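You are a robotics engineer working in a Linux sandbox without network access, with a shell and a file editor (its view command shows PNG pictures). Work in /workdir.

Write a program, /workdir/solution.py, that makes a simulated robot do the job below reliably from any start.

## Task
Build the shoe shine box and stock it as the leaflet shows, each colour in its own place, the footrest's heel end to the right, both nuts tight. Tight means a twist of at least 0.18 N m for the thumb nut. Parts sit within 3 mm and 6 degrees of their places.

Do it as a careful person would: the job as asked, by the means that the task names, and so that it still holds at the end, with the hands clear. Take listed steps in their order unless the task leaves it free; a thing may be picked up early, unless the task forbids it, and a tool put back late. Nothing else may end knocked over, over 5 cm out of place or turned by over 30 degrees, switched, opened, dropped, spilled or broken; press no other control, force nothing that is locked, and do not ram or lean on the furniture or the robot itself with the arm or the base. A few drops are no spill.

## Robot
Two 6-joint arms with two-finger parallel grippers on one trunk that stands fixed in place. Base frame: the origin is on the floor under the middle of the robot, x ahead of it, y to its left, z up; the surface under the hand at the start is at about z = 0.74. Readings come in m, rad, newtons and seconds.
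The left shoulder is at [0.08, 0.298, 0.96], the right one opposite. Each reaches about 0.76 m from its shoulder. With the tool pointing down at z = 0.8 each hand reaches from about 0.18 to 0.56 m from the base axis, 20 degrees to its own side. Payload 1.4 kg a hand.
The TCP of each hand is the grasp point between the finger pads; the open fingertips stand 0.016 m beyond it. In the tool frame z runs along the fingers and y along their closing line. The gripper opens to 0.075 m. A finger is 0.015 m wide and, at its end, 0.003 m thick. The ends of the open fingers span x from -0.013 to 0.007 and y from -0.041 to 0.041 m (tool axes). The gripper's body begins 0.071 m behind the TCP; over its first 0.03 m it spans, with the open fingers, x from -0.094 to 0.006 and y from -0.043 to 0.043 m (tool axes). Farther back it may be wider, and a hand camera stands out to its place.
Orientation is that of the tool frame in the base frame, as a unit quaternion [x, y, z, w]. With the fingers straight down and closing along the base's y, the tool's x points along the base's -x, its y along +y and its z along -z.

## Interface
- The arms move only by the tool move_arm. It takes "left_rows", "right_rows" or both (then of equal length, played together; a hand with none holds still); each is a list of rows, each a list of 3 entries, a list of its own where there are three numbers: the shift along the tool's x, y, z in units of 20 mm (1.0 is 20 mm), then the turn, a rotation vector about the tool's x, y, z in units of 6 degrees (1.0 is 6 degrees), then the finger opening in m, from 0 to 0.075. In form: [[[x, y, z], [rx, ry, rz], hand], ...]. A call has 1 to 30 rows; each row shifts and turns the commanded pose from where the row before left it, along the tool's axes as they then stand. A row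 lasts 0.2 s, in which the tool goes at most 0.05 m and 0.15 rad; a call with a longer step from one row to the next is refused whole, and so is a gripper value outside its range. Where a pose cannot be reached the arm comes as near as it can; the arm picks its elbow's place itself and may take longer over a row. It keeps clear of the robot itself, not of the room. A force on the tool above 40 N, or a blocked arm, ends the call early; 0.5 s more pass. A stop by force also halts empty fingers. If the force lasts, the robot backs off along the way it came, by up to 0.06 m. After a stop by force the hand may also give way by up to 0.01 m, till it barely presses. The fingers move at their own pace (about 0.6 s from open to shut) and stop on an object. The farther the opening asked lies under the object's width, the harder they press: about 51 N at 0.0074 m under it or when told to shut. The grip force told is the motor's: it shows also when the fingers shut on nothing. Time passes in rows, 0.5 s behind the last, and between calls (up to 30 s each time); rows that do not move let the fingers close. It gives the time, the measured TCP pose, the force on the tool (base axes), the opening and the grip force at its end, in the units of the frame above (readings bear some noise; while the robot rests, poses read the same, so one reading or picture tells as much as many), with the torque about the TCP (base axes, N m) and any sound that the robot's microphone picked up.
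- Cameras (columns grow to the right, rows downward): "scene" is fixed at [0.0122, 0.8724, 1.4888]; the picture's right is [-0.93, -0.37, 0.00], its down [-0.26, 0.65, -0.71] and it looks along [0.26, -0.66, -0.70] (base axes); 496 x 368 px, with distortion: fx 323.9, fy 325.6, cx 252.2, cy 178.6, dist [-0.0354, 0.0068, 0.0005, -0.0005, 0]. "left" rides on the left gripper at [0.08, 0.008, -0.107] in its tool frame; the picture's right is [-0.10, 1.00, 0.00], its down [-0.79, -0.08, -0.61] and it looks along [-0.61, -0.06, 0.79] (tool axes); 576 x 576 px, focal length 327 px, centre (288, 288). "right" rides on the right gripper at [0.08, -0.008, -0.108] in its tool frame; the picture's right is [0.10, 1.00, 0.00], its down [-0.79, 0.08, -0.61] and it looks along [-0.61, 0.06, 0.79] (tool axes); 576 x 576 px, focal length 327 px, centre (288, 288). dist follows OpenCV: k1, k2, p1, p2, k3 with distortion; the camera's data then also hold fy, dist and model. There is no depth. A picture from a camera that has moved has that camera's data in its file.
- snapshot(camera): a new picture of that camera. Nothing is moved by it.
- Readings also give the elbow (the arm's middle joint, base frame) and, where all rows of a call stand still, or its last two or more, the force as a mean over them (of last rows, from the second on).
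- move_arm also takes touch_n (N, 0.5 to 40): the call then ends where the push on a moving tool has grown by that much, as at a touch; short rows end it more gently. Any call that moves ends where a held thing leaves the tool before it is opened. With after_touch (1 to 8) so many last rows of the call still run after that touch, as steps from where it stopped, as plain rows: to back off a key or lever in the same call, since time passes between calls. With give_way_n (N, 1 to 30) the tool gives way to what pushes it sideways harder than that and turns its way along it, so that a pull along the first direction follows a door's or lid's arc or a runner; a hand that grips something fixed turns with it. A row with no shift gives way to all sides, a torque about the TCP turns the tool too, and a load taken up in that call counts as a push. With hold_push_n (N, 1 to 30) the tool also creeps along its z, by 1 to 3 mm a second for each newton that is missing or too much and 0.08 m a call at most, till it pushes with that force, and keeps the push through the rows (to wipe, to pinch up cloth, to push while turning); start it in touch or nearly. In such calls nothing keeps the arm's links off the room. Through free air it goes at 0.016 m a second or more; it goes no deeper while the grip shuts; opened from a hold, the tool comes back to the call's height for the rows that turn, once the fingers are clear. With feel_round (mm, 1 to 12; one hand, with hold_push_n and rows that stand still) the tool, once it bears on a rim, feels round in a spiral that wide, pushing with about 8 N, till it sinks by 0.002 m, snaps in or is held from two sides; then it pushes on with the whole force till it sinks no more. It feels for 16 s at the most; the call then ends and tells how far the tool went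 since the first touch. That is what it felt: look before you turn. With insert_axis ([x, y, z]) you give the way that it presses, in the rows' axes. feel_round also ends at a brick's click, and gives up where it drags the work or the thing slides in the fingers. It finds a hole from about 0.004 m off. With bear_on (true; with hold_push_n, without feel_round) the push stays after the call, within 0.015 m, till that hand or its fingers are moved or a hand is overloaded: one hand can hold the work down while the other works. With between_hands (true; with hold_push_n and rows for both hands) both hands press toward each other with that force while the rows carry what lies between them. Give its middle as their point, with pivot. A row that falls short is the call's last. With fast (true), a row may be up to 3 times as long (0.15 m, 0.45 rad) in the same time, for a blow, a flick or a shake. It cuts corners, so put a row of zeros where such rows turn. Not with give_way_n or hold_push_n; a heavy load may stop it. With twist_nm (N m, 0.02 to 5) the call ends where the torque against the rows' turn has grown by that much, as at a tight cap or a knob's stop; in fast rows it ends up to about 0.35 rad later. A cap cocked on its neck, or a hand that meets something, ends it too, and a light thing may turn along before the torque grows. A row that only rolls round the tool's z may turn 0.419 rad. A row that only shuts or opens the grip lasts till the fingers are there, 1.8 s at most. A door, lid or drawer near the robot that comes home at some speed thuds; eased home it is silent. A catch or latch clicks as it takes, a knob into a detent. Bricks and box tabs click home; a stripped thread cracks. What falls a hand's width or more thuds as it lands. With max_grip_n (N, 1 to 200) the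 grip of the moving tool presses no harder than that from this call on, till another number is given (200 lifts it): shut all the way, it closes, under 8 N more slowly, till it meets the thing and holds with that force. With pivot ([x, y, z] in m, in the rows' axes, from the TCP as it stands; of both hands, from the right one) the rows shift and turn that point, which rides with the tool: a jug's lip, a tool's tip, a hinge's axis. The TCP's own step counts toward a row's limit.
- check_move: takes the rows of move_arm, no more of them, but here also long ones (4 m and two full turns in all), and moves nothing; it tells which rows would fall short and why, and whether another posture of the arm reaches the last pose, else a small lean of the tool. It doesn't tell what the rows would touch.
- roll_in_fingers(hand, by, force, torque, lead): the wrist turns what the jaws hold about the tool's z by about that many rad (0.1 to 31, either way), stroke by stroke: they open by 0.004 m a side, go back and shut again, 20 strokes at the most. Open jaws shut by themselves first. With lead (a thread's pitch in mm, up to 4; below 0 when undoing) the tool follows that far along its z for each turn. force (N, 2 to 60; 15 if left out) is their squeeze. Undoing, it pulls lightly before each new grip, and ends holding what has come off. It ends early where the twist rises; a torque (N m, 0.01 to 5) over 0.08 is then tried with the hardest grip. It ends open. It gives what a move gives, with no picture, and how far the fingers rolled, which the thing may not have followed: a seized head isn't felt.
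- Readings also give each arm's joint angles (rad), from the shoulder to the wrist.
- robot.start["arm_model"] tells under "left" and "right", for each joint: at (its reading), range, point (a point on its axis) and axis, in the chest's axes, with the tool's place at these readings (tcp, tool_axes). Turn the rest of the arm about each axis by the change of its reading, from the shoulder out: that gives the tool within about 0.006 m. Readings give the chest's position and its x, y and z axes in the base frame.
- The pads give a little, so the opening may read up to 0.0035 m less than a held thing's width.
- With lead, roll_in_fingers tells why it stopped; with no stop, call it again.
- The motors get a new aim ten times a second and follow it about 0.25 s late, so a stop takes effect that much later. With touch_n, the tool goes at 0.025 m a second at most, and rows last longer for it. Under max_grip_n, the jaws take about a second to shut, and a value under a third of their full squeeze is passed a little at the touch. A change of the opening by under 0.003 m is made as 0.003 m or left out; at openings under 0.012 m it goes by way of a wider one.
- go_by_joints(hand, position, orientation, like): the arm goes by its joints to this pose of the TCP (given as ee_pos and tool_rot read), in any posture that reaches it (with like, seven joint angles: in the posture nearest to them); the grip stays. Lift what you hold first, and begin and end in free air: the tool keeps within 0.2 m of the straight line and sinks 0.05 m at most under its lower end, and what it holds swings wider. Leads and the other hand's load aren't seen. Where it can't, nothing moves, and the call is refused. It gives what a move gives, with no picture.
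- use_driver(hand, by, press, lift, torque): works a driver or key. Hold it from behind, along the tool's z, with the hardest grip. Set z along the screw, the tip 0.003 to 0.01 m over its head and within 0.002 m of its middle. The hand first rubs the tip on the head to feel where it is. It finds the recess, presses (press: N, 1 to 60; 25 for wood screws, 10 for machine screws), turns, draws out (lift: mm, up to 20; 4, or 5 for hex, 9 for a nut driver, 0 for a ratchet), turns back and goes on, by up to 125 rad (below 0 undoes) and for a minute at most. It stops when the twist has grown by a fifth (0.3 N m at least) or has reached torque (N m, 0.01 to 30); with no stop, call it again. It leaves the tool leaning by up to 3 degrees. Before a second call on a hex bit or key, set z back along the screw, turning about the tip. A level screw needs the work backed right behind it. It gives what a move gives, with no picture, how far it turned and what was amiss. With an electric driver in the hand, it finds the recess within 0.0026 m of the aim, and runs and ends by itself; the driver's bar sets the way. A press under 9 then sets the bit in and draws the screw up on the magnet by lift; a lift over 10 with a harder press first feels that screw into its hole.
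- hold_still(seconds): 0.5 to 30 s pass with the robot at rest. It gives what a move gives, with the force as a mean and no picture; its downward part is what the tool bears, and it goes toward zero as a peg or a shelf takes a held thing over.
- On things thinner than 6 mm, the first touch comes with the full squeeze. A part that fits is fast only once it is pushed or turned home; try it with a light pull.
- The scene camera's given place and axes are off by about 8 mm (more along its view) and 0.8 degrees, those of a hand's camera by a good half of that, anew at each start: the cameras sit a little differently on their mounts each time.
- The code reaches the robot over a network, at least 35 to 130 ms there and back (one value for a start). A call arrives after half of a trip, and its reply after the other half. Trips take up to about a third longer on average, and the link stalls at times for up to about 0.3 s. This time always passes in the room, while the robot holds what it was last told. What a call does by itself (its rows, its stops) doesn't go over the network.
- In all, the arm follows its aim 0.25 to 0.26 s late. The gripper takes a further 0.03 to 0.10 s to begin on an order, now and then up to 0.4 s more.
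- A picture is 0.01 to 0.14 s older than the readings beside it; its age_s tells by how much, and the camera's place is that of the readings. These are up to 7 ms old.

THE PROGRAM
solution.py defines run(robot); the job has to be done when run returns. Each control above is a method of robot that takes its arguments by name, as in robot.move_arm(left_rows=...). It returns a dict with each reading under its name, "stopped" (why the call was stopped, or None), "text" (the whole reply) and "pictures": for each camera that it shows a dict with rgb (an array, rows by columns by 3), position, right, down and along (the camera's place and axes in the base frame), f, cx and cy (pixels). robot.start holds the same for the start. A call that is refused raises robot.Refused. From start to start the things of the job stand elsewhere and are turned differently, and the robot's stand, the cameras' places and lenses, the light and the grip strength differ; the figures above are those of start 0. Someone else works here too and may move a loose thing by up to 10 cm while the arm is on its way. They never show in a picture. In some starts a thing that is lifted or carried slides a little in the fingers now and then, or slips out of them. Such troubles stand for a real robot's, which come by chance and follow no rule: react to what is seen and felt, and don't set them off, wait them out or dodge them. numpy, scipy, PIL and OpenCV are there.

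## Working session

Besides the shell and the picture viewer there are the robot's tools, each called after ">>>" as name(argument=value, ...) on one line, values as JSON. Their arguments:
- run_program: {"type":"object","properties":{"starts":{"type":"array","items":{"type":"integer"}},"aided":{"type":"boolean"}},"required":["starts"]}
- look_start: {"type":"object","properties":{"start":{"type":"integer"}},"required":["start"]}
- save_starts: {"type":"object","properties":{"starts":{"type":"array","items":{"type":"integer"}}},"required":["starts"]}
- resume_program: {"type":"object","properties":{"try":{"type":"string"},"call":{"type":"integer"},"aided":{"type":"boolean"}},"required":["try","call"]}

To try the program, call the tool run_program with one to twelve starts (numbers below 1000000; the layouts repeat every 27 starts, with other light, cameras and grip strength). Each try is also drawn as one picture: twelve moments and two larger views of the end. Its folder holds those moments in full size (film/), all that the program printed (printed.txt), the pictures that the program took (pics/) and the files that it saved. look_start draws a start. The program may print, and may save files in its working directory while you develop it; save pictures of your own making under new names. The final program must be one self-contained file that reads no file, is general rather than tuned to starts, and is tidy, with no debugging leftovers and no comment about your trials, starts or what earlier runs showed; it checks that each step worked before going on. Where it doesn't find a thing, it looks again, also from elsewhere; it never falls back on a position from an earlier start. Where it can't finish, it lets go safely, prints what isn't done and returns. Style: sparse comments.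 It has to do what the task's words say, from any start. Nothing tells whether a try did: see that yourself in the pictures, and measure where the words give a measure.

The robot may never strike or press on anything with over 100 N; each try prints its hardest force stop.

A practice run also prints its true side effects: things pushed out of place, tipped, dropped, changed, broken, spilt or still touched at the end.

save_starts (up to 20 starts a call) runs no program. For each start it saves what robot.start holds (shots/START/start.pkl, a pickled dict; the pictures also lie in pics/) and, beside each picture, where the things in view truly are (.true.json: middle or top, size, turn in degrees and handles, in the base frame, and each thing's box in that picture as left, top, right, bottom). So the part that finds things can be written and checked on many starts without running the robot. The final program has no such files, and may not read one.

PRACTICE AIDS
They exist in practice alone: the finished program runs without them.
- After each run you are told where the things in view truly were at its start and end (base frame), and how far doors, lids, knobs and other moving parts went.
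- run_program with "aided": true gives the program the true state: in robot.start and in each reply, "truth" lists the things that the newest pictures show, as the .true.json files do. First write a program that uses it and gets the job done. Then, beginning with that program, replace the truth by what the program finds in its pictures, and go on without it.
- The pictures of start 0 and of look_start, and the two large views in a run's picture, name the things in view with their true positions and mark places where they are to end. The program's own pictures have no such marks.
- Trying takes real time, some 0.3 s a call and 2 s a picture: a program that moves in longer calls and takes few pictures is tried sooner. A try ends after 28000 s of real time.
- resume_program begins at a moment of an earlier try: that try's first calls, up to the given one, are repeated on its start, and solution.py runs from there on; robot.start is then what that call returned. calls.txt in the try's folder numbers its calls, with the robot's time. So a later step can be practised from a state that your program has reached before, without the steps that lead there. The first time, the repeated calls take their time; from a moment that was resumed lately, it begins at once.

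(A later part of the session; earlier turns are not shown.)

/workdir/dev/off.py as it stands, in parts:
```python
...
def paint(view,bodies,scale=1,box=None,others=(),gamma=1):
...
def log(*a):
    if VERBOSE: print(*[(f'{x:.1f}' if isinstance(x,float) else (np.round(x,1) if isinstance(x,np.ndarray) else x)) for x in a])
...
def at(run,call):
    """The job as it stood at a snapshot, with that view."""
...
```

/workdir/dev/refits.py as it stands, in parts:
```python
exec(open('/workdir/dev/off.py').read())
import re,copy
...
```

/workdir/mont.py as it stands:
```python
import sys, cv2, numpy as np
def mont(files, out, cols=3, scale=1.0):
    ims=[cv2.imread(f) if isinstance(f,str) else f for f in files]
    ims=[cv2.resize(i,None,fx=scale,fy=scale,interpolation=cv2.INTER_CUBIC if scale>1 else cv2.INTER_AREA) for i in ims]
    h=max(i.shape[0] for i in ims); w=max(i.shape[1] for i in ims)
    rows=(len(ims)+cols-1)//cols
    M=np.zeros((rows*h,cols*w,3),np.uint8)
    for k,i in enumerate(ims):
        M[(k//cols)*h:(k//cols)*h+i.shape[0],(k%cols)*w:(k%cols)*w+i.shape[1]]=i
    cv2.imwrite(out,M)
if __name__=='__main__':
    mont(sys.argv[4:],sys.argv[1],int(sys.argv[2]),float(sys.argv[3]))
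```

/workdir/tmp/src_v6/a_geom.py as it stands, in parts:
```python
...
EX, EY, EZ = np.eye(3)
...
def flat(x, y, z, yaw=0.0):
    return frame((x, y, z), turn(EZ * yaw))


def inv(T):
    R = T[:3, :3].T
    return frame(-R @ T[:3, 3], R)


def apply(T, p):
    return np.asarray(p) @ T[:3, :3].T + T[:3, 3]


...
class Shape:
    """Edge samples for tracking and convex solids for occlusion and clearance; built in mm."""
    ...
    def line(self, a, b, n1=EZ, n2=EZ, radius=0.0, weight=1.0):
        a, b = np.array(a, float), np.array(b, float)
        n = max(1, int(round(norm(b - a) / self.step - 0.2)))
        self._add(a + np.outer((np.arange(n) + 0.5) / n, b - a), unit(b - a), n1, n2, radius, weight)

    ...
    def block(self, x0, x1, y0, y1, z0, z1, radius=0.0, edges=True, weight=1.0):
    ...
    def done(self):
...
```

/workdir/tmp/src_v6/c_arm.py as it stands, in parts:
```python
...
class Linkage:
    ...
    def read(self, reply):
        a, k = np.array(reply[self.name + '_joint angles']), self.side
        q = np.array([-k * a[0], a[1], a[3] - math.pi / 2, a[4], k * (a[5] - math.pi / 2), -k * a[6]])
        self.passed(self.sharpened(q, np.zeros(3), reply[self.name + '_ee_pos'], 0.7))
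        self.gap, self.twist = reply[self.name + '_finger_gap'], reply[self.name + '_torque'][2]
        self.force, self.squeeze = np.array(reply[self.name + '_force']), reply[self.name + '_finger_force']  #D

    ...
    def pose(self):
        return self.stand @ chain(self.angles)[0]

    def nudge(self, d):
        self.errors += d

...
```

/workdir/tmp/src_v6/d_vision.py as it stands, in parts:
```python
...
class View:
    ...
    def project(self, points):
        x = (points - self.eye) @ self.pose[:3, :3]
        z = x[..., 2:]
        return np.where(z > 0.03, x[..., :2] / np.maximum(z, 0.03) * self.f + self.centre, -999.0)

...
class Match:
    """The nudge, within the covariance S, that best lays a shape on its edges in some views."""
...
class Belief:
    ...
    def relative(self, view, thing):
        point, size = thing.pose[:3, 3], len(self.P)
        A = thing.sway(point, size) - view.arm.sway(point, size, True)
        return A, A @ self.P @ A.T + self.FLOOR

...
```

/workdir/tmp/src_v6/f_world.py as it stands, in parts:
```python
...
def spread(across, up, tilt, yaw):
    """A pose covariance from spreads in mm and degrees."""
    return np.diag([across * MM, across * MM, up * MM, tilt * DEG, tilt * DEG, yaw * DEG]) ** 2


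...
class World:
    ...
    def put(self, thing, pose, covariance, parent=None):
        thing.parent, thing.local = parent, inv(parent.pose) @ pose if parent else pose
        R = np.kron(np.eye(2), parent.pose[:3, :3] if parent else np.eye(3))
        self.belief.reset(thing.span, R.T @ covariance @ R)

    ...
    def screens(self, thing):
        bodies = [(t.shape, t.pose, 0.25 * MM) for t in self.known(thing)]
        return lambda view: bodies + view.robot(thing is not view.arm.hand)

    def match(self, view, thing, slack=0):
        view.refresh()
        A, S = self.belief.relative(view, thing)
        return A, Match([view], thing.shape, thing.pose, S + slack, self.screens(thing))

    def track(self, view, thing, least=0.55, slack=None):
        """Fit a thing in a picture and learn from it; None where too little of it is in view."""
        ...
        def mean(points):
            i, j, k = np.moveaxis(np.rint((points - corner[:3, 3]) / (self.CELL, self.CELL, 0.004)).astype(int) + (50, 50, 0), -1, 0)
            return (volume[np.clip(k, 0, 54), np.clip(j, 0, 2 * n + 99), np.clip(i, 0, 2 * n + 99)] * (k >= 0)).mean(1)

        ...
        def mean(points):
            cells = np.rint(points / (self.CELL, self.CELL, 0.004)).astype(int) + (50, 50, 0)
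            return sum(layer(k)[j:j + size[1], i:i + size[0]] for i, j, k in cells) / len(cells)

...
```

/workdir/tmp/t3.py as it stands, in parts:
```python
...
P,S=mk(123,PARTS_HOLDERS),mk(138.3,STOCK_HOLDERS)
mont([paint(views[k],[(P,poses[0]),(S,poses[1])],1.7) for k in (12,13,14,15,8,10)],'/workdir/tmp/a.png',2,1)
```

```bash
cd /workdir && awk -F'[][]' '$2>=48 && $2<=330' runs/028_start62/log.txt | grep -E "PLAN|REFIT|low|tried|wriggled|down|seen|RESULT|TROUBLE|own" | sed 's/  */ /g; s/\[ /[/g' | cut -c1-130
```

```text
[53] PLAN long divider 2.0 left [-1.9 0. 22.8] 5.0 14.0 (0, 0) False False
[63] own [-1.9 2.4 35.9 -3.8 -0.3 5.1]
[66] low [-1.8 2.4 35.6 -3.9 -0. 6.4]
[72] tried [-0.1 0.1 29.1 -14.4 -2.4 -0.7] [0.1 -0.1 1.3]
[73] wriggled [4.6 5. 25.6 15.2 -19. -2.2] [3.6 -3.3 1.6]
[74] down [6.4 5.2 14.8 24.5 -26. -2.4] [-1.2 1.5 7.9]
[75] down [5.9 6. 13.1 25.3 -28.8 -0.1] [-1.7 1.6 9.7]
[77] seen [6.3 7.5 15.6 25.2 -86.6 -5.6]
[81] own [-0.2 0.4 37.3 3.3 -6.3 0. ]
[84] low [-0.2 0.6 37.2 3.9 -6.7 0.3]
[91] tried [0. -0.4 26.1 -1.5 -7.2 -0.3] [-5.9 5.4 -0.8]
[92] wriggled [1.8 0.1 21. -0.9 -6. -0.1] [0.7 0.1 0.6]
[93] down [3. 1.5 14.2 7.5 -14.2 -0.1] [0.4 -0.6 6.1]
[94] down [3.1 1.6 12. 11. -16.9 -0.3] [-1.4 0.9 13.4]
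[96] seen [4.5 1.4 14.5 8.7 -69.1 -8. ]
[100] own [0.7 -0.1 31.6 -3.4 -0.5 -3.7]
[103] low [0.8 -0.4 31.1 -3.7 0.2 -4.6]
[109] tried [-1.4 -0.4 24.4 -8.3 8.9 -3.4] [-0.7 2.1 -1.4]
[110] wriggled [0.6 -0.9 20.8 -2.9 0.4 -1.2] [1.4 -1.7 -0.9]
[111] down [2.1 0.4 12.7 4.8 -9.5 -5.1] [-0.9 0.5 5. ]
[112] down [1.8 0.3 10.8 6.6 -12.9 -4.4] [-3. 2.3 11.2]
[114] seen [4.2 1.2 13.9 8.2 -63.8 -8.2]
[118] own [1.1 -0. 37.5 1.2 -5.5 0.5]
[121] low [1.4 -0.3 37.2 0.8 -5.4 -0.3]
[123] tried [-0.6 0.9 26.8 -4.6 4.6 -1.5] [4.2 -3.5 -0.3]
[124] wriggled [1.3 0.2 20.6 3. -7.1 -1.7] [-0.8 0. -0.1]
[125] down [2.1 0.8 12.5 6.8 -13.1 0.4] [-3.3 2.7 4.8]
[126] down [2.3 0.6 11. 11.4 -15.1 1.4] [0.8 -2.6 11.8]
[128] seen [4.1 2.7 13.9 14.9 -64. -1.7]
[132] own [-2. -5.1 36. -1.9 0.1 -3.1]
[135] low [-1. -5.8 36. -1.7 -0. -5.3]
[146] tried [-1.8 1.5 25.2 2.8 15.4 2.5] [-0.3 0. -1.2]
[147] wriggled [-0.7 -0.3 20.9 0.1 -0.5 -4.7] [-2.3 1.7 0.3]
[148] down [-0.2 -0.1 -1.5 -0.2 0. -2.2] [-2.5 1.9 -0.7]
[150] seen [-0.2 0.1 0.3 -0.6 8. 0.7]
[155] RESULT long divider [-4. -11.8 -5.6 35.4 26.2 32.5]
[155] PLAN long divider 2.0 left [-1. 0. 28.9] 5.0 7.0 (0, 0) False False
[166] own [-0.4 0.3 32.6 -8.9 6.7 0.2]
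[169] low [-0.5 0.4 32.5 -9. 6.8 1.6]
[178] tried [-1.7 -0.8 29.3 -12.8 10. 1.6] [1. -0.1 -0.4]
[179] wriggled [2.5 2.3 25.1 6.9 -9.1 -0.3] [-1.1 1.2 -0.2]
[180] down [2.6 3.2 13.7 11.2 -14.5 -0.1] [-1.2 0.7 6. ]
[181] down [2.6 2.4 12. 17.4 -16. -0.8] [-5.5 3.5 9.8]
[183] seen [4.5 5.2 14.5 18. -80.7 -7.1]
[187] own [-0.4 -4.1 39.6 4.1 -11.3 -2.7]
[190] low [-0.7 -4. 39.3 4.6 -9.1 -2.7]
[201] tried [-2.2 -0.3 30. -9.6 8.8 0.3] [0.7 -1.2 4.4]
[202] wriggled [-1.6 1.5 28.2 8.5 5. 5.9] [-3.8 3.3 -1.6]
[204] seen [-1. -1.6 28.6 6.9 23. 9. ]
[208] own [-3.4 -1.5 31.5 -3.3 2.9 2.9]
[211] low [-4. -1.3 31.5 -3.9 3.5 2. ]
[222] tried [-2.8 -1. 30.5 -6.6 2.5 5.7] [1.8 -1.5 1.5]
[223] wriggled [-1.5 1. 25.7 7.1 5.5 4.4] [-0.8 1. 0.2]
[224] down [-1.1 0.2 -0.9 3.4 8.6 0.3] [3.3 -2.9 2.4]
[226] seen [-0.1 0.1 -0.3 1.6 8.7 -4.2]
[231] RESULT long divider [-1.4 -5.1 -10.6 36.5 -26.2 -39.4]
[231] PLAN long divider 1.8 left [-1. 0. 28.9] 5.0 7.0 (0, 0) False False
[237] REFIT long divider q 0.77 -> 0.93 [-0.3 -3.8 6.5 58. -1.7 -4.1]
[241] own [0.3 1.6 35.1 -4.2 4. 0.1]
[244] low [0.3 1.5 35.3 -5.1 2.9 0.5]
[247] tried [2.4 2. 32.1 -9.3 1.8 -1.3] [-1.8 0.4 1.5]
[248] wriggled [2.7 2.2 27.2 4.6 -9. 1.6] [-3.4 3.2 0.2]
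[249] down [5.3 6.1 12.7 22.1 -21.7 -1.7] [1.1 0.1 6. ]
[250] down [5.7 5.9 11.2 23.8 -22.8 -1.5] [0.2 -1. 9.9]
[252] seen [5.7 6.7 13.4 18.1 -65.4 -7.2]
[256] own [0.4 0.9 39.1 2.1 -8.1 -0. ]
[259] low [0.3 0.9 39.1 2.1 -8.2 0.1]
[270] tried [-2.8 -0.4 28.9 -8.3 9. -1.3] [-3.6 2.7 -0.4]
[271] wriggled [-0.2 -0.2 21.7 -1.6 0.8 -1.1] [0.8 -0.1 0.6]
[272] down [0.5 -0.2 12. 0.2 -8.3 -0.4] [-1.9 2.4 4.3]
[273] down [0.8 -0.3 10.4 1.5 -7.1 -1.7] [-1.9 1.8 11.8]
[275] seen [1.6 0.5 12.7 2.1 -54.1 -5. ]
[279] own [-0.5 -0.6 36.8 -0.6 0.1 1. ]
[282] low [-0.3 -0.7 36.6 -0.4 0.3 2.8]
[285] tried [0.1 -0.3 26.6 -8.5 4.2 -3.2] [-3.4 2.4 -0.8]
[286] wriggled [1. 1. 26.5 1.9 -7. -0.1] [-4.4 4.2 0.9]
[287] down [2.4 1.8 11.4 9.8 -11.4 0.2] [-4.9 5. 2.4]
[288] down [3.1 1.4 9.8 13.3 -13.6 -1.5] [-3.6 -0.1 12.6]
[290] seen [3.7 3.4 12.6 17.2 -44.5 -2.7]
[294] own [0.3 -0.4 32.7 -1. -4.8 -3.9]
[297] low [-0.3 -0.6 32.2 -2.7 -3.4 -4.9]
[307] tried [-0.1 1.1 23.8 -5.7 4. -0.4] [3.4 -2.4 -1. ]
[308] wriggled [-1.4 0.6 24.1 3.1 -0.9 3.9] [4.8 -3.1 -0.6]
[309] down [-1.5 -1.6 10. 1.3 0.9 1. ] [-4.2 2.8 4.5]
[310] down [-1.9 -1.4 9. 4.6 -0.4 3.6] [-3.7 2.2 10.7]
[312] seen [-0.8 1.6 11.6 3.3 -30.3 2.2]
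[317] RESULT long divider [2.5 -2.8 4.5 9.3 -105.8 22.5]
[317] PLAN long divider 2.1 left [-1. 0. 22.9] 5.0 7.0 (0, 0) False False
[323] REFIT long divider q 0.73 -> 0.88 [-0.1 4.9 9.1 -0. 0.9 0. ]
[327] own [-1. 1.2 38.9 4.3 -1.1 4.7]
[330] low [0. 1.1 40. 5.5 -2.6 3.4]
```

```bash
cd /workdir && cat dev/stats.py; python3 dev/stats.py 028; for d in runs/028_*; do echo "== $d"; awk '/PLAN black brush/{exit} {print}' $d/log.txt | grep -E "PLAN|tried|wriggled|seen" | sed 's/  */ /g; s/\[ /[/g' | cut -c1-70 | head -24 | awk '{printf "%s%s", $0, (/seen|PLAN/ ? "\n" : " | ")}' | sed 's/\] \[[^]]*\] |/] |/g'; done | grep -v "^$" | cut -c1-200 | head -120
```

```text
import sys,glob,re,collections
A=collections.defaultdict(list)
for d in sorted(sum((glob.glob(f'/workdir/runs/{r}*') for r in sys.argv[1:]),[])):
    name=None;n=0
    for l in open(d+'/log.txt'):
        if m:=re.match(r'\[\d+\] PLAN ([a-z ]+) -?[\d.]+ (left|right)',l):
            if n: A[name].append(f'{n}x')
            name=m[1] if 'divider' in m[1] else m[1].split()[-1]; n=0
        if '] seen ' in l: n+=1
        if '] RESULT' in l: A[name].append(str(n)); n=0
for k,v in A.items(): print(k,' '.join(v))
long divider 1 1 1 5 3 4 2x 1 1 3x 1 1 1 1 1 1 1 1
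short divider 3 1 1 1 1 1 1 1 1 1 1 1 3 1 1 1 1 4x 1 1 1 1 3 1 1
brush 1 1 1 1x 2 1 1 1 1 1 1 1 1 1 1 1 1 1 1 1 1 1 1 2 1 5x 1 1 1 1x 1 2 1 1 1
carton 1 1 1 1 1 1 1x 1 1 1 1 5x 1 1 1 1 1 1 1 1 1
flask 1 1 1 1 1 1 1
jar 1 1 1 1 1 1 1 1 1 1 1 1 1 1 1 1 1 1 1 1 1 1 1 1 1 1 1 1
dauber 1 1 1 1 3 1 1 1 2 1 3 2 1 1 1
upright 1 1 1 1 1 1 1 1 1 1 1 2 1 1 1
footrest 1 5x 1 2 1 1 1 1
nut 1 5 1 1 1 5x 4x 1 1 5x 3 1 5x 1 2 1 1 1
== runs/028_start54
[50] PLAN long divider 2.1 left [0. 0. 23.] 5.0 0.0 (0, 0) False False
[73] tried [-0.4 -0.1 28.7 35. -3.2 -1.5] | [74] wriggled [0.2 0.8 24.1 3.9 7.2 2.1] | [77] seen [-0.9 -0.4 4.7 -36.2 1.5 -0.5]
[82] PLAN short divider 1.9 left [-28. 0. 31.] 5.0 0.0 (0, 0) False Fa
[101] tried [-0.4 -1. 26.5 -26. 9.8 0.2] | [102] wriggled [-0.6 -0.1 23.6 0.3 4. 2.3] | [105] seen [-0.7 6.1 2.3 400.8 -4.6 24. ]
[123] tried [0.3 -1.5 30.1 -16.4 7.7 0.2] | [124] wriggled [0.1 1. 22.4 1.5 4.5 -0.1] | [127] seen [-0.9 5.9 2.2 394.6 -2.3 28.4]
[141] tried [0.3 0.1 25.8 -9.3 10.2 -0.1] | [142] wriggled [0.2 0.3 22.4 -0.9 4.8 -0.7] | [145] seen [-0.1 -0.2 0.8 -0.9 4.2 0.2]
[150] PLAN short divider 1.9 left [15. 0. 31.] 5.0 0.0 (5, 0) False Fa
[166] tried [-0.1 -1.1 26.8 -17.2 4.8 -3.8] | [167] wriggled [1. -0.5 22. -4. -1.4 -0.6] | [170] seen [0.2 -1.1 0.1 -16.2 -1.5 2. ]
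== runs/028_start59
[52] PLAN long divider 2.1 left [0. 0. 23.] 5.0 0.0 (0, 0) False False
[73] tried [-0.3 -0.5 24.7 -9.6 3.8 -0.6] | [74] wriggled [-0.6 -0.5 17.8 -5.4 8.9 -1.1] | [77] seen [-0.1 0.4 0.5 -6.3 6.4 -0.5]
[82] PLAN short divider 1.9 left [13.1 0. 30.8] 5.0 14.0 (5, 0) False 
[102] tried [0.1 -0. 28.4 -2.8 -1.2 0.9] | [103] wriggled [0.2 -0. 22.3 0.1 -4.5 3.7] | [106] seen [0.5 1.8 -0.7 34.6 -1.9 7. ]
[111] PLAN short divider 2.0 left [15. 0. 31.] 5.0 0.0 (5, 0) False Fa
[126] tried [0.2 -2.4 25.1 -4.8 8.2 -2. ] | [127] wriggled [0.5 -1.9 21.2 -11. 1.5 -1.8] | [130] seen [-0.3 0.8 -0.2 9.2 -0.3 5.4]
== runs/028_start60
[50] PLAN long divider 2.1 left [0. 0. 23.] 5.0 0.0 (0, 0) False False
[72] tried [1.2 0.2 29. -2.7 -0.2 1.3] | [73] wriggled [0.2 0.1 19.1 4.9 1.7 2.5] | [77] seen [-0.1 -0.3 0.9 -34.3 -20.6 1.5]
[82] PLAN short divider 1.9 left [16. 0. 30.9] 5.0 7.0 (5, 0) [260. 80
[95] PLAN short divider 2.1 right [-15. 0. 24.] 5.0 0.0 (0, 0) False F
[120] tried [0.1 -0.9 29.7 -0.9 -4.5 2.4] | [121] wriggled [0.6 -1. 20.4 -10.4 0.8 0.6] | [124] seen [0.3 -0.1 0.5 -4.7 4.3 0.6]
[129] PLAN short divider 2.0 left [15. 0. 31.] 5.0 0.0 (5, 0) False Fa
[154] tried [-0.7 -0.8 25.3 2.9 26.2 -5.9] | [155] wriggled [-0.9 -0.2 19.8 -0.8 4.2 -6.8] | [158] seen [0.2 -1.2 0. -10.1 -7.4 4.5]
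== runs/028_start62
[53] PLAN long divider 2.0 left [-1.9 0. 22.8] 5.0 14.0 (0, 0) False F
[72] tried [-0.1 0.1 29.1 -14.4 -2.4 -0.7] | [73] wriggled [4.6 5. 25.6 15.2 -19. -2.2] | [77] seen [6.3 7.5 15.6 25.2 -86.6 -5.6]
[91] tried [0. -0.4 26.1 -1.5 -7.2 -0.3] | [92] wriggled [1.8 0.1 21. -0.9 -6. -0.1] | [96] seen [4.5 1.4 14.5 8.7 -69.1 -8. ]
[109] tried [-1.4 -0.4 24.4 -8.3 8.9 -3.4] | [110] wriggled [0.6 -0.9 20.8 -2.9 0.4 -1.2] | [114] seen [4.2 1.2 13.9 8.2 -63.8 -8.2]
[123] tried [-0.6 0.9 26.8 -4.6 4.6 -1.5] | [124] wriggled [1.3 0.2 20.6 3. -7.1 -1.7] | [128] seen [4.1 2.7 13.9 14.9 -64. -1.7]
[146] tried [-1.8 1.5 25.2 2.8 15.4 2.5] | [147] wriggled [-0.7 -0.3 20.9 0.1 -0.5 -4.7] | [150] seen [-0.2 0.1 0.3 -0.6 8. 0.7]
[155] PLAN long divider 2.0 left [-1. 0. 28.9] 5.0 7.0 (0, 0) False Fa
[178] tried [-1.7 -0.8 29.3 -12.8 10. 1.6] | [179] wriggled [2.5 2.3 25.1 6.9 -9.1 -0.3] | [183] seen [4.5 5.2 14.5 18. -80.7 -7.1]
[201] tried [-2.2 -0.3 30. -9.6 8.8 0.3] | [202] wriggled [-1.6 1.5 28.2 8.5 5. 5.9] | [204] seen [-1. -1.6 28.6 6.9 23. 9. ]
[222] tried [-2.8 -1. 30.5 -6.6 2.5 5.7] | == runs/028_start65
[51] PLAN long divider 2.1 left [0. 0. 23.] 5.0 0.0 (0, 0) False False
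[68] tried [-0.2 -0.5 28.9 46.3 1.5 -2.3] | [69] wriggled [-0.7 0.3 20.2 -1.4 3.9 7.5] | [73] seen [-1.4 -0.5 0.4 -41.1 6.7 -1.4]
[78] PLAN short divider 2.0 left [14. 0. 30.9] 5.0 7.0 (5, 0) False Fa
[102] tried [0.1 -2.2 29.3 -21.5 0.3 -1.3] | [103] wriggled [-0. -0.1 24.3 -5. -2.8 1.4] | [106] seen [-0.3 -0.7 0.6 -0.9 -3.1 7.6]
[111] PLAN short divider 1.9 left [15. 0. 24.] 5.0 0.0 (5, 0) False Fa
[129] tried [0.1 -1. 25.8 -14.1 3.7 0.3] | [130] wriggled [-0.6 -0.9 22.2 -2.7 1.4 -0.8] | [133] seen [-0.3 -0.5 0.9 -11.9 3.2 4.9]
== runs/028_start67
[53] PLAN long divider 2.1 left [0. 0. 23.] 5.0 0.0 (0, 0) False False
[78] tried [-1.3 -0.4 25.6 -14.1 6.9 1.1] | [79] wriggled [-2.5 -0.5 18.6 -3.1 9.2 1.3] | [82] seen [-0.2 -0.5 0.1 -1.5 7.3 -0.9]
[87] PLAN short divider 1.9 left [14. 0. 30.9] 5.0 7.0 (5, 0) False Fa
[107] tried [0.6 0.4 28.2 -5.1 4.9 4.2] | [108] wriggled [0.2 -0.8 21.8 -0.4 2.9 2.3] | [111] seen [0.3 0.8 -0.3 -4.1 0.1 1.8]
[116] PLAN short divider 2.0 right [15. 0. 31.] 5.0 0.0 (0, 0) False F
[128] PLAN short divider 2.3 right [30.5 1.8 57.1] 4.3 29.7 (0, 0) [24
[143] PLAN none
[143] PLAN short divider 2.0 left [-41.3 13.7 15.2] 30.5 90.0 (0, 0) [
[162] PLAN short divider 2.3 right [15.9 -0.1 24.1] 4.3 6.9 (0, 0) Fal
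[173] tried [0.6 -0.4 27.8 -6. -6.1 -0.2] | [174] wriggled [-0.2 -0.8 19.6 -5.1 -1.3 -0.9] | [177] seen [0.1 0.2 1.5 11.8 -0.5 -4.7]
[182] PLAN short divider 2.1 right [15. 0. 24.] 5.0 0.0 (0, 0) False F
[201] tried [1.3 -1. 23.7 -12.5 -15.9 -3.6] | [202] wriggled [0.7 -1.1 22.3 -3.8 -5.1 0.1] | [205] seen [-0.6 0.7 0.6 1.8 12.1 0.7]
[210] PLAN short divider 2.1 right [15. 0. 24.] 5.0 0.0 (0, 0) False F
[226] tried [0.1 -0.5 29. -12.2 -2.5 -3.3] | [227] wriggled [-0.1 -0.3 23.6 -2.6 -0.5 -1.5] | [230] seen [-0.3 0.5 1.4 -3.2 19.4 -5.3]
== runs/028_start71
[51] PLAN long divider 2.1 left [0. 0. 23.] 5.0 0.0 (0, 0) False False
[74] tried [-0.3 -0.6 29.2 0. 1.2 -3. ] | [75] wriggled [-0.1 -0.5 20.8 -2.1 3.5 -1.2] | [78] seen [-0.4 0.3 -0.1 -1.1 10.1 -1.2]
[83] PLAN short divider 2.0 left [14. 0. 30.9] 5.0 7.0 (5, 0) False Fa
[102] tried [0.1 -0.1 30.7 -0.5 8.1 -4.6] | [103] wriggled [-0.4 -0.6 20.4 2.4 4.5 1.7] | [106] seen [0.2 0.1 0.5 20. -5.3 0.5]
[111] PLAN short divider 2.0 left [15. 0. 31.] 5.0 0.0 (5, 0) False Fa
[135] tried [-0.3 -1.2 28.4 -15.1 6.5 0.9] | [136] wriggled [-1.5 0.2 21.4 -1.5 8.4 -2.2] | [139] seen [-0.2 -0.2 0.4 -7. -0.2 1.7]
== runs/028_start73
[52] PLAN long divider 2.1 left [-1. 0. 22.9] 5.0 7.0 (0, 0) False Fal
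[77] tried [-0.9 -0.4 30.1 -2.1 5.5 0.9] | [78] wriggled [-0.3 -0.2 18.2 -1.8 3.5 2.2] | [81] seen [-1. 0.1 1.4 3.1 14. -0.6]
[86] PLAN short divider 1.8 left [12.1 0. 30.5] 5.0 21.0 (5, 0) False 
[102] tried [-0.5 -1.3 30.1 12.7 36.4 -1.4] | [103] wriggled [-0.5 -1.3 17.7 -3.3 8.5 -2.4] | [106] seen [-0.1 1.1 -1.3 48. -1.9 11.6]
[111] PLAN short divider 1.9 left [-29. 0. 30.9] 5.0 7.0 (0, 0) False 
[122] PLAN short divider 2.3 left [-20.4 -0.6 46.2] 4.1 18.8 (0, 0) [2
[129] PLAN short divider 2.1 right [-15. 0. 24.] 5.0 0.0 (0, 0) False 
[141] PLAN short divider 2.3 right [-15.1 0.7 47.6] 4.3 2.8 (0, 0) [54
[148] PLAN short divider 2.1 right [-15. 0. 24.] 5.0 0.0 (0, 0) False 
[173] tried [1.5 1.1 24.4 -10.6 -6. -3.7] | [174] wriggled [0.2 -3.1 16.8 -10.3 -8.7 2.6] | [178] seen [-1.9 -4.3 2.4 -73.5 33.2 -11.2]
[190] tried [2.5 -2.4 24.2 -16.4 -13.7 -0.3] | [191] wriggled [-0.1 -0.3 20.1 -2. -3.1 1.8] | [195] seen [-2.5 5. -1.5 12.8 20.5 -10.5]
[205] tried [1.8 -3.7 22.5 -398.2 -12.1 -4.4] | [207] wriggled [-0.8 -0.5 26.6 1.7 1.4 0.7] | [211] seen [-1.9 4.4 17.7 -363.3 32.8 5.7]
[222] tried [-1.5 2.8 38. -127.2 -6. -0.6] | [224] wriggled [-1. 6.7 42.3 45.1 4.2 -12.3] | == runs/028_start74
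[49] PLAN long divider 2.1 left [-1. 0. 22.9] 5.0 7.0 (0, 0) False Fal
[67] tried [-1. -0.9 24.8 -7.3 10.3 0.1] | [68] wriggled [-0.2 0.6 27.6 1.2 0.9 0.4] | [71] seen [-0.6 0.2 2.1 -0.7 -4.3 -1.6]
[76] PLAN short divider 1.9 left [12.1 0. 23.5] 5.0 21.0 (0, 0) False 
[96] tried [-0.4 -0.7 23.6 -6.1 12.3 0.3] | [97] wriggled [-0. -0.3 16.4 -6.9 4.7 0.8] | [100] seen [0.1 0.4 1.9 -17. -1.3 0.5]
[105] PLAN short divider 1.9 left [13.1 0. 30.8] 5.0 14.0 (5, 0) False
[122] tried [-0.1 1.3 31.1 -6.8 5.1 -0.1] | [123] wriggled [-0.5 -0.3 19.3 -3.1 2.8 -0.1] | [126] seen [0.1 0.7 1. -3.8 -0.2 3.1]
== runs/028_start75
[49] PLAN long divider 2.0 left [1. -0. 22.9] 5.0 7.0 (0, 0) False Fal
[74] tried [-1. -1.5 26.1 -8.3 7.6 1. ] | [75] wriggled [0.2 -0.8 20.1 -3.6 -1.4 1. ] | [78] seen [-1.4 0.4 0.3 2.2 9.1 -1.4]
[83] PLAN short divider 1.5 left [30.9 -0. 30.5] 5.0 21.0 (5, 0) False
[107] tried [0. -0.4 28.2 2.3 3.6 -0.1] | [108] wriggled [0. -0.3 20.5 1.3 2.6 -2. ] | [111] seen [-0.2 -0.2 0.9 0.5 0.8 1. ]
[116] PLAN short divider 1.9 left [28. -0. 31.] 5.0 0.0 (0, 0) False F
[132] tried [0.3 -0.7 26. -19.3 4.3 -1.8] | [133] wriggled [-0.7 -1.3 19.4 -8. 3.3 -2.9] | [136] seen [-0.6 -0.1 1.1 8.2 2.4 4.8]
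== runs/028_start76
[51] PLAN long divider 2.1 left [0. 0. 23.] 5.0 0.0 (0, 0) False False
[68] tried [-1.6 -0.1 27.9 -1.9 10.5 -0.8] | [69] wriggled [-0.5 -1.2 19.1 -2.4 4.3 -1.4] | [72] seen [-0.5 0.3 0.2 2.1 10.5 0. ]
[77] PLAN short divider 1.9 left [14. 0. 30.9] 5.0 7.0 (5, 0) False Fa
[95] tried [-0.9 -0.6 28.8 -6.1 5.7 0.2] | [96] wriggled [0.6 0.3 29.4 3.5 -2.5 -2.3] | [98] seen [0.8 0.8 30.5 -2. -3.1 -5.8]
[116] tried [-0.4 -0.3 25.7 -8.8 6.2 0.2] | [117] wriggled [3.2 3.9 30.5 17.8 -16.6 -2.2] | [119] seen [2.1 3.8 30.6 17.7 -14.8 -0.1]
[137] tried [-1.2 -0.3 27. -12.8 6.8 1.2] | [138] wriggled [-1.4 0.3 23.1 -2.3 3.2 -0.2] | [141] seen [0.1 0. 0.8 -0.8 -3.2 0.5]
[146] PLAN upright 2.1 left [0. 0. 88.] 16.0 0.0 (0, 0) [320. 500. 740
[159] PLAN short divider 1.9 left [16.9 0. 30.8] 5.0 14.0 (0, 0) [240.
[172] PLAN short divider 2.1 left [15. 0. 24.] 5.0 0.0 (0, 0) False Fa
[189] PLAN none
[189] PLAN none
[199] PLAN none
[199] PLAN none
[209] PLAN none
[209] PLAN none
[219] PLAN none
== runs/028_start78
[52] PLAN long divider 2.1 left [0. 0. 23.] 5.0 0.0 (0, 0) False False
[70] tried [-0.1 -0.6 29.4 53.1 0.2 -1.7] | [71] wriggled [0.9 -0.6 20.2 2.3 1. 1. ] | [75] seen [-0.2 -0.4 0.8 -34.7 -18. 0.8]
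[80] PLAN short divider 1.9 left [-28. 0. 31.] 5.0 0.0 (0, 0) False Fa
[90] PLAN short divider 2.3 left [-29.4 -0. 36. ] 4.3 24.9 (0, 0) [540
[97] PLAN short divider 2.1 left [15. 0. 24.] 5.0 0.0 (0, 0) False Fal
[114] PLAN short divider 2.1 left [15. 0. 24.] 5.0 0.0 (0, 0) False Fa
[131] tried [-0.3 -1.3 29. -5.3 1.5 4.8] | [132] wriggled [-1.3 0.1 19.9 -2.7 9. 1.6] | [135] seen [-0.2 -0.7 0.7 -9.9 3. 1. ]
[140] PLAN short divider 1.8 left [15. 0. 24.] 5.0 0.0 (5, 0) False Fa
[156] tried [0.5 -1.2 25.4 -12.8 14.2 -0.5] | [157] wriggled [1.3 -1.3 23.2 -4.1 0.9 0.4] | [160] seen [0.1 -0.5 1. -9. 5.2 2.6]
```

```bash
cd /workdir && export OMP_NUM_THREADS=1 OPENBLAS_NUM_THREADS=1 && cat > tmp/t.py <<'E'
exec(open('/workdir/dev/off.py').read())
ims=[]
for run,c in (('028_start78',64),('028_start54',82)):
    job,v=at(run,c); p=[p for p in job.parts if p.kind=='long divider'][0]
    job.track(v,job.box)
    if not p.holder: job.put(p,job.box.pose@flat(0,.03,.009),spread(.4,.3,.1,.1),job.box)
    m=job.match(v,p)[1]; print(m.quality, m.nudge*1e3)
    uv=v.project(apply(m.pose,p.shape.middle+(0.06,0,0))); x,y=576-uv[0],400-uv[1]
    ims.append(paint(v,[(p.shape,m.pose)],5,(max(0,x-130),max(0,y-45),x+130,y+45),job.screens(p)(v)))
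mont(ims,'tmp/a.png',1,1)
E
python3 tmp/t.py
```

```text
track right box q 0.90 n 622 s 14 [ 2.1  1.1  2.1  3.5 -3.4 -0.8]
0.6639597333132462 [ 0.23 -0.25 -0.04 -6.34 -1.95  1.03]
track left box q 0.96 n 558 s 11 [-0.7  1.9 -0.1  3.4  1.   0.7]
0.766594260765272 [-0.36  0.67 -0.25 -0.48 -0.84  0.38]
```

View /workdir/tmp/a.png

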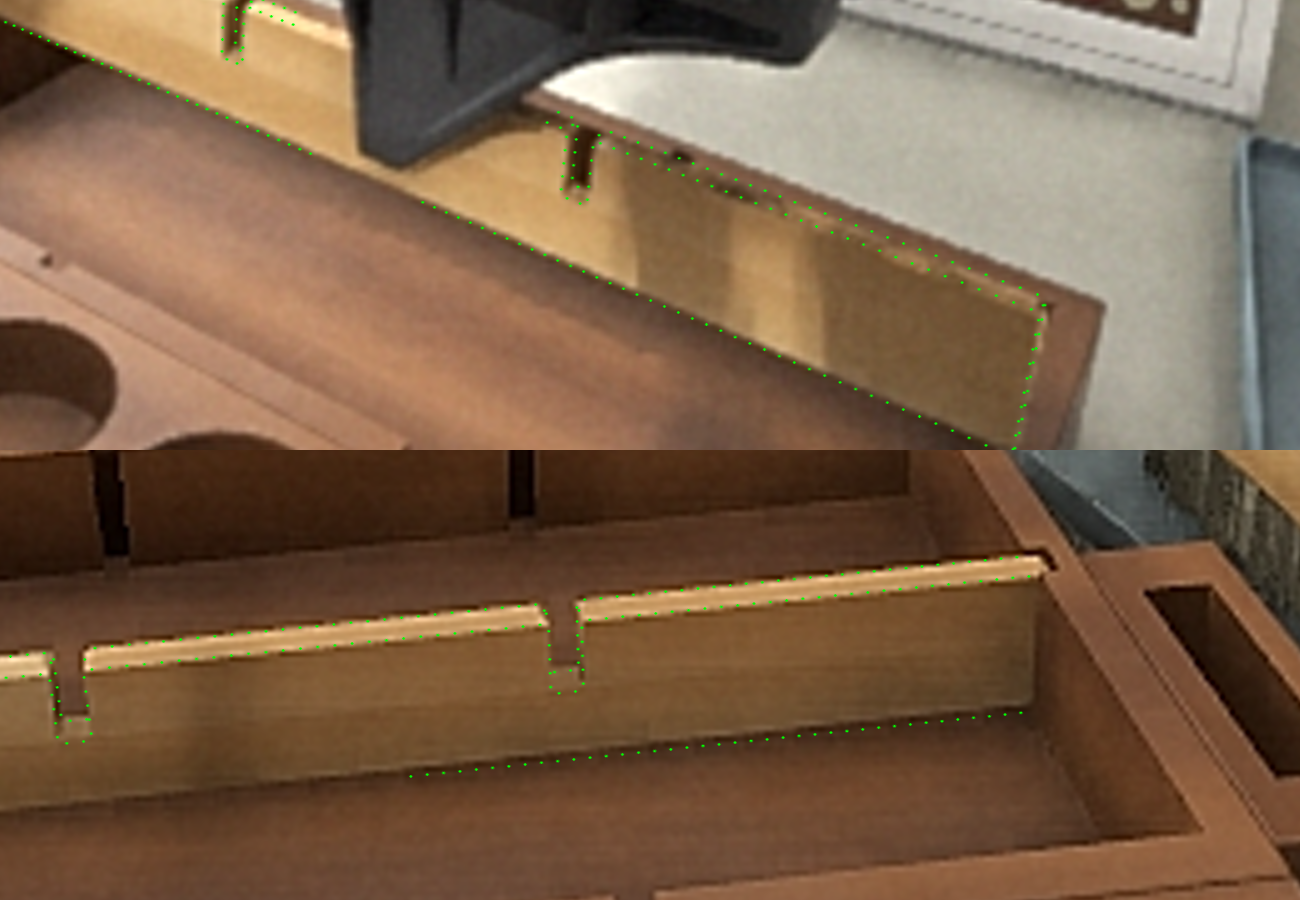

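```bash
cd /workdir && export OMP_NUM_THREADS=1 OPENBLAS_NUM_THREADS=1 && cat > tmp/t.py <<'E'
exec(open('/workdir/dev/off.py').read())
import re
VERBOSE=False
def mk(half, notches, notched_top, r=1, height=30.5, t=2.5, mid=15.2, nw=3, dl=0, re_=0):
    s = Shape('beech'); half+=dl
    xs = [-half] + [x + k * nw for x in notches for k in (-1, 1)] + [half]
    cut, whole = (height, 0) if notched_top else (0, height)
    up = EZ * np.sign(cut-whole)
    s.block(-half, half, -t+.3*r, t-.3*r, *sorted((mid, whole+.3*r*up[2])), edges=False)
    for a, b in zip(xs[::2], xs[1::2]):
        s.block(a, b, -t, t, 0, height, r, edges=False)
        for k in (-1, 1):
            s.line((a, k*(t-r), cut)-r*up, (b, k*(t-r), cut)-r*up, k*EY, up, r, weight=0.6)
    for k in (-1, 1):
        y=k*t
        s.line((-half, k*(t-r), whole)+r*up, (half, k*(t-r), whole)+r*up, k*EY, -up, r, weight=0.6)
        for i,x in enumerate(xs):
            n=EX*(1 if i%2 else -1)
            s.line((x, y-k*re_, cut)-n*re_, (x, y-k*re_, whole if abs(x) == half else mid)-n*re_, k*EY, n, re_, weight=1.5)
        for x in notches:
            s.line((x - nw, y, mid), (x + nw, y, mid))
    for x, z in [(x, cut) for x in xs] + [(half, whole), (-half, whole)]:
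        s.line((x, -t, z), (x, t, z), weight=2)
    return s.done()
data=[]
for run in sorted(glob.glob('runs/028*'))[::2]:
    L=open(run+'/log.txt').read(); run=run[5:]
    for m in list(re.finditer(r'\[(\d+)\] RESULT (\w+ divider)',L))[:3]:
        if '62' in run: continue
        job,v=at(run,int(m[1])); job.track(v,job.box)
        p=[p for p in job.parts if p.kind==m[2] and p.parent is job.box and p.seat is None]
        if not p: continue
        p=p[0]; x=p.local[0,3]
        job.put(p,job.box.pose@(flat(0,.03,.009) if 'long' in p.kind else flat(np.sign(x)*.0445,.03,.009,math.pi/2)),spread(.4,.15,.3,.2),job.box)
        data.append((p,v,job.belief.relative(v,p)[1],job.screens(p)))
def ev(**k):
    sh={'long divider':mk(134.5,(-44.5,44.5),True,**k),'short divider':mk(61.5,(0,),False,**k)}
    R={n:[] for n in sh}
    for p,v,S,sc in data:
        m=Match([v],sh[p.kind],p.pose,S,sc); w=Match([v],sh[p.kind],p.pose,S+spread(.3,1,2,0),sc)
        tw=np.sign(apply(inv(p.pose),v.eye)[1])
        R[p.kind].append((m.quality,w.quality,1e3*tw*w.nudge[3:]@p.pose[:3,0],1e3*w.nudge[2]))
    print(k,*[np.mean(r,0).round(3) for r in R.values()],flush=True)
np.set_printoptions(precision=3)
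print(len(data))
for r in (0,.6,1,1.5):
    for h in (30,30.5,31): ev(r=r,height=h)
for k in (dict(mid=14.5),dict(mid=16),dict(nw=2.8),dict(nw=3.2),dict(dl=-.3),dict(dl=.3),dict(re_=.6),dict(re_=1)): ev(**k)
E
timeout 550 python3 tmp/t.py
```

```text
17
{'r': 0, 'height': 30} [  0.772   0.9   -55.616   0.963] [  0.826   0.906 -35.179   1.111]
{'r': 0, 'height': 30.5} [  0.715   0.9   -72.829   0.905] [  0.75    0.899 -53.036   1.093]
{'r': 0, 'height': 31} [  0.698   0.898 -89.836   0.929] [  0.711   0.914 -67.899   1.033]
{'r': 0.6, 'height': 30} [  0.822   0.879 -39.576   0.848] [  0.859   0.889 -19.178   0.975]
{'r': 0.6, 'height': 30.5} [  0.764   0.885 -57.109   0.796] [  0.813   0.887 -37.286   0.931]
{'r': 0.6, 'height': 31} [  0.683   0.889 -74.334   0.777] [  0.737   0.895 -55.332   0.928]
{'r': 1, 'height': 30} [  0.831   0.849 -22.783   0.729] [ 0.853  0.864 -3.262  0.844]
{'r': 1, 'height': 30.5} [  0.798   0.861 -40.841   0.674] [  0.84    0.863 -22.587   0.79 ]
{'r': 1, 'height': 31} [  0.734   0.865 -59.096   0.639] [  0.78    0.875 -41.811   0.788]
{'r': 1.5, 'height': 30} [0.813 0.819 5.555 0.622] [ 0.809  0.838 23.093  0.664]
{'r': 1.5, 'height': 30.5} [  0.821   0.826 -13.912   0.486] [0.842 0.839 2.248 0.558]
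{'r': 1.5, 'height': 31} [  0.788   0.832 -32.705   0.44 ] [  0.819   0.849 -18.719   0.565]
{'mid': 14.5} [  0.793   0.854 -40.73    0.68 ] [  0.846   0.868 -22.334   0.774]
{'mid': 16} [  0.786   0.847 -41.298   0.624] [  0.843   0.859 -22.457   0.784]
{'nw': 2.8} [  0.789   0.85  -40.427   0.612] [  0.85    0.878 -22.559   0.783]
{'nw': 3.2} [  0.797   0.859 -40.985   0.66 ] [  0.819   0.842 -22.534   0.79 ]
{'dl': -0.3} [  0.797   0.861 -40.712   0.612] [  0.841   0.869 -22.575   0.789]
{'dl': 0.3} [  0.799   0.86  -41.511   0.739] [  0.837   0.863 -22.645   0.804]
{'re_': 0.6} [  0.804   0.865 -40.344   0.588] [  0.843   0.868 -22.252   0.778]
{'re_': 1} [  0.805   0.867 -40.872   0.631] [  0.842   0.867 -22.113   0.763]
```

```bash
cd /workdir && export OMP_NUM_THREADS=1 OPENBLAS_NUM_THREADS=1 && python3 - <<'E'
s=open('tmp/t.py').read()
s=s.replace('.03,.009','.03,.0098').replace('r=1, height=30.5, t=2.5, mid=15.2, nw=3, dl=0, re_=0','r=.6, height=29.5, t=2.5, mid=14.7, nw=2.9, dl=0, re_=0')
s=s[:s.index('for r in (0,.6')]+'''
for r in (0,.4,.7):
    for h in (29,29.5,30): ev(r=r,height=h)
for k in (dict(),dict(mid=14),dict(mid=15.4),dict(t=2.3),dict(t=2.7),dict(re_=.6),dict(r=0,t=2.3,height=29.2)): ev(**k)
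'''
open('tmp/t.py','w').write(s)
E
timeout 550 python3 tmp/t.py
```

```text
17
{'r': 0, 'height': 29} [  0.877   0.895 -21.354   0.552] [ 0.911  0.925 -0.572  0.661]
{'r': 0, 'height': 29.5} [  0.844   0.901 -39.437   0.415] [  0.892   0.921 -18.95    0.54 ]
{'r': 0, 'height': 30} [  0.779   0.901 -57.162   0.323] [  0.838   0.913 -37.192   0.497]
{'r': 0.4, 'height': 29} [  0.867   0.874 -10.294   0.465] [ 0.881  0.892 10.229  0.575]
{'r': 0.4, 'height': 29.5} [  0.856   0.884 -28.605   0.344] [ 0.893  0.906 -8.126  0.462]
{'r': 0.4, 'height': 30} [  0.812   0.89  -46.651   0.277] [  0.864   0.902 -26.339   0.383]
{'r': 0.7, 'height': 29} [ 0.847  0.853 -2.296  0.375] [ 0.853  0.87  18.239  0.489]
{'r': 0.7, 'height': 29.5} [  0.852   0.868 -20.174   0.272] [ 0.881  0.882 -0.343  0.385]
{'r': 0.7, 'height': 30} [  0.822   0.873 -37.976   0.164] [  0.865   0.888 -18.214   0.305]
{} [  0.855   0.873 -23.023   0.306] [ 0.884  0.893 -2.729  0.416]
{'mid': 14} [  0.85    0.868 -23.473   0.334] [ 0.886  0.899 -2.478  0.413]
{'mid': 15.4} [  0.851   0.868 -23.114   0.287] [ 0.882  0.894 -2.721  0.418]
{'t': 2.3} [  0.818   0.828 -20.046   0.237] [0.841 0.846 0.811 0.351]
{'t': 2.7} [  0.868   0.89  -26.964   0.304] [ 0.906  0.918 -6.47   0.436]
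{'re_': 0.6} [  0.862   0.881 -22.776   0.291] [ 0.888  0.896 -2.761  0.416]
{'r': 0, 't': 2.3, 'height': 29.2} [  0.85    0.871 -24.728   0.469] [ 0.882  0.894 -3.83   0.56 ]
```

```bash
cd /workdir && cat dev/plans.py dev/mock.py dev/top.py dev/replay.py dev/ed.py; ls runs | awk -F_ '{print $1}' | uniq -c | tail -12; ls runs/*/box.pk | tr '\n' ' '
```

```text
exec(open('/workdir/dev/mock.py').read())
out=[]
def log(*a):
    if a[0]=='PLAN':
        _,name,merit,arm,g,w,tilt,skew,spot,taker=a
        if merit<1.0 or max(map(abs,skew))>5 or taker: out.append(f'{name}:{merit:.1f}{arm[0]} x{g[0]:.0f} t{tilt:.0f} {skew if any(skew) else ""}{"*" if spot is not False else ""}')
        out.append(None)
    elif a[0] in('PUSH','PULL'): out.append(f'{a[0]} {a[1]} {np.round(a[-1][[0,1,5]])}')
    elif a[0] in('TROUBLE','PLAN none'): out.append(' '.join(a))
for run in sys.argv[1:]:
    job=fresh(restore(sorted(glob.glob(f'/workdir/runs/{run}/box.pk'))[0])); t=time.time(); out.clear()
    try:
        for step in job.open_steps()[slice(*eval(os.environ.get('S','0,99')))]: job.install(*step)
        job.wind_up()
    except Lost as e: out.append('LOST '+str(e))
    print(run,out.count(None),'legs',job.n,'calls',round(time.time()-t),'cpu |','; '.join(list(dict.fromkeys(o for o in out if o))),flush=True)
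exec(open('/workdir/dev/off.py').read())
CALLS=[0]
def save(*a): pass
class Bot:
    class Refused(Exception): pass
class Mock(Job):
    """Kinematics only: no contacts, and every fit succeeds."""
    n=0; clock=0; want=0.026; turns=0
    def call(s,control,**k):
        s.n+=1; s.clock+=.7
        for a in s.arms:
            if k.get('hand')==a.name: a.cmd=a.q
            rows=k.get(a.name+'_rows')
            if rows:
                assert len(rows)<=30; s.clock+=.2*len(rows)
                T=chain(a.cmd)[0]
                for sh,w,g in rows:
                    assert norm(sh)<=2.5 and norm(w)*6*DEG<=.15
                    T=T@frame(np.array(sh)*.02,turn(np.array(w)*6*DEG)); a.cmd=aim=solve_chain(T)[0]
                    aim=aim-(a.held.weight*droop(aim) if a.held else 0); a.passed(np.clip(a.q,aim-a.drag*.9,aim+a.drag*.9))
                a.gap=g or s.want; a.twist=.4
        stop=None
        if 'twist_nm' in k:
            s.turns+=1; stop='torque' if s.turns%3==0 else None
        return {'stopped':stop,'text':''}
    def grasp(s,arm,part,grasp,width,skew=(0,0)): s.want=width; Job.grasp(s,arm,part,grasp,width,skew)
    def hand_over(s,part,leg): s.want=leg.taker.width; Job.hand_over(s,part,leg)
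    def picture(s,arm,*a): s.n+=1; return View(arm,dict(rgb=np.zeros((576,576,3),np.uint8),f=327,cx=288,cy=288),[])
    def track(s,*a,**k): return True
    def refit(s,v,part,starts,S):
        if len(starts)<4: s.put(part,starts[0],S,part.parent)
    def nut_height(s,arm,nut): Job.nut_height(s,arm,nut); return .001
def fresh(job,cls=Mock):
    for p in job.parts+[job.box]:
        f=Part(p.kind); p.usual,p.spare,p.squeeze,p.shape=f.usual,f.spare,f.squeeze,f.shape; p.tight=False; p.weight=f.weight; p.last=getattr(p,'last',None)
    for a in job.arms: a.load,a.drag,a.bias=0,MM*np.array([5.3,13.5,8,6,6.7,6.6]),np.zeros(6)
    job.berth=job.box.pose; job.left.cmd=job.left.aim; job.right.cmd=job.right.aim; job.__class__=cls; job.robot=Bot
    return job
def only(*keys):
    global log
    def log(*a):
        if a[0] in keys: print(*[(f'{x:.1f}' if isinstance(x,float) else (np.round(x,1) if isinstance(x,np.ndarray) else x)) for x in a])
if __name__=='__main__' and sys.argv[0].endswith('mock.py'):
    only('TROUBLE','stroke',*os.environ.get('K','').split())
    for run in sys.argv[1:]:
        job=fresh(restore(glob.glob(f'/workdir/runs/{run}*/box.pk')[0])); print(run); t=time.time()
        for step in job.open_steps(): job.install(*step)
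        print(job.n,'calls',round(job.clock),'s',round(time.time()-t),'cpu')
        job.wind_up()
def top(job,extra=(),x0=.3,x1=1.0,y0=-.6,y1=.2,k=800):
    im=np.full((int((x1-x0)*k),int((y1-y0)*k),3),255,np.uint8)
    px=lambda p:np.c_[(y1-p[:,1])*k,(x1-p[:,0])*k].astype(np.int32)
    for sh,T,c in [(t.shape,t.pose,(0,0,0)) for t in job.known()]+[(s,T,(0,0,255)) for s,T in extra]:
        for h in sh.hulls: cv2.polylines(im,[cv2.convexHull(px(apply(T,h)))],True,c,1,cv2.LINE_AA)
    for a in job.arms: cv2.circle(im,tuple(px(a.stand[None,:3,3])[0].tolist()),int(.775*k),(255,0,0),1,cv2.LINE_AA)
    return im
exec(open('/workdir/dev/mock.py').read())
class Out(Exception): pass
class Replay(Job):
    def travel(s,*a,**k): pass
    def park(s,*a): pass
    def lookout(s,*a): pass
    def call(s,*a,**k): return {}
    def picture(s,arm,strained=False):
        c,name,arms,things,P=pickle.load(s.f)
        if name!=arm.name or s.count>=16: raise Out
        for a,r in zip(s.arms,arms): a.q,a.slack,_,a.gap,a.opening=r
        s.count+=1; s.belief.shake(arm,1)
        return View(arm,pic(s.run,c),[(sh,T,-6*MM) for sh,T in s.other(arm).bodies()])
    def find_parts(s,views):
        s.views=views; raise Out
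def surveyed(run):
    d=sorted(glob.glob('/workdir/runs/'+run+'*'))[0]; n=int(d.split('start')[-1])
    r=Fake(load(f'/workdir/shots/{n%27 if n>39 else n}/start.pkl')); r.Refused=Bot.Refused
    job=Replay(r); job.run=d.split('/')[-1]+'/../'+d.split('/')[-1]+'/.'; job.f=open(d+'/states.pk','rb'); job.count=0
    job.run=run
    with suppress(Out): job.survey()
    return job,job.views
def sub(path, old, new, n=1):
    path = '/workdir/src/' + path + '.py'; s = open(path).read()
    assert s.count(old) == n, (path, s.count(old), old)
    open(path, 'w').write(s.replace(old, new))
def cut(path, start, end, new):
    path = '/workdir/src/' + path + '.py'; s = open(path).read()
    assert s.count(start) == 1, (path, s.count(start), start)
    i = s.index(start); j = len(s) if end is None else s.index(end, i + 1)
    open(path, 'w').write(s[:i] + new + s[j:])
      3 017
      2 018
      2 019
      3 020
      3 021
      1 022
      1 023
      4 024
      2 025
      3 026
     12 027
     12 028
runs/012_start14/box.pk runs/012_start25/box.pk runs/012_start26/box.pk runs/016_start14/box.pk runs/016_start26/box.pk runs/017_start0/box.pk runs/017_start25/box.pk runs/017_start7/box.pk runs/018_start25/box.pk runs/018_start7/box.pk runs/020_start14/box.pk runs/020_start18/box.pk runs/020_start3/box.pk runs/021_start1/box.pk runs/021_start2/box.pk runs/021_start4/box.pk runs/024_start0/box.pk runs/024_start11/box.pk runs/024_start4/box.pk runs/024_start5/box.pk runs/025_start0/box.pk runs/025_start5/box.pk runs/026_start0/box.pk runs/026_start4/box.pk runs/027_start10/box.pk runs/027_start13/box.pk runs/027_start15/box.pk runs/027_start16/box.pk runs/027_start17/box.pk runs/027_start19/box.pk runs/027_start20/box.pk runs/027_start21/box.pk runs/027_start22/box.pk runs/027_start24/box.pk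 runs/027_start6/box.pk runs/027_start8/box.pk runs/028_start54/box.pk runs/028_start59/box.pk runs/028_start60/box.pk runs/028_start62/box.pk runs/028_start65/box.pk runs/028_start67/box.pk runs/028_start71/box.pk runs/028_start73/box.pk runs/028_start74/box.pk runs/028_start75/box.pk runs/028_start76/box.pk runs/028_start78/box.pk 
```

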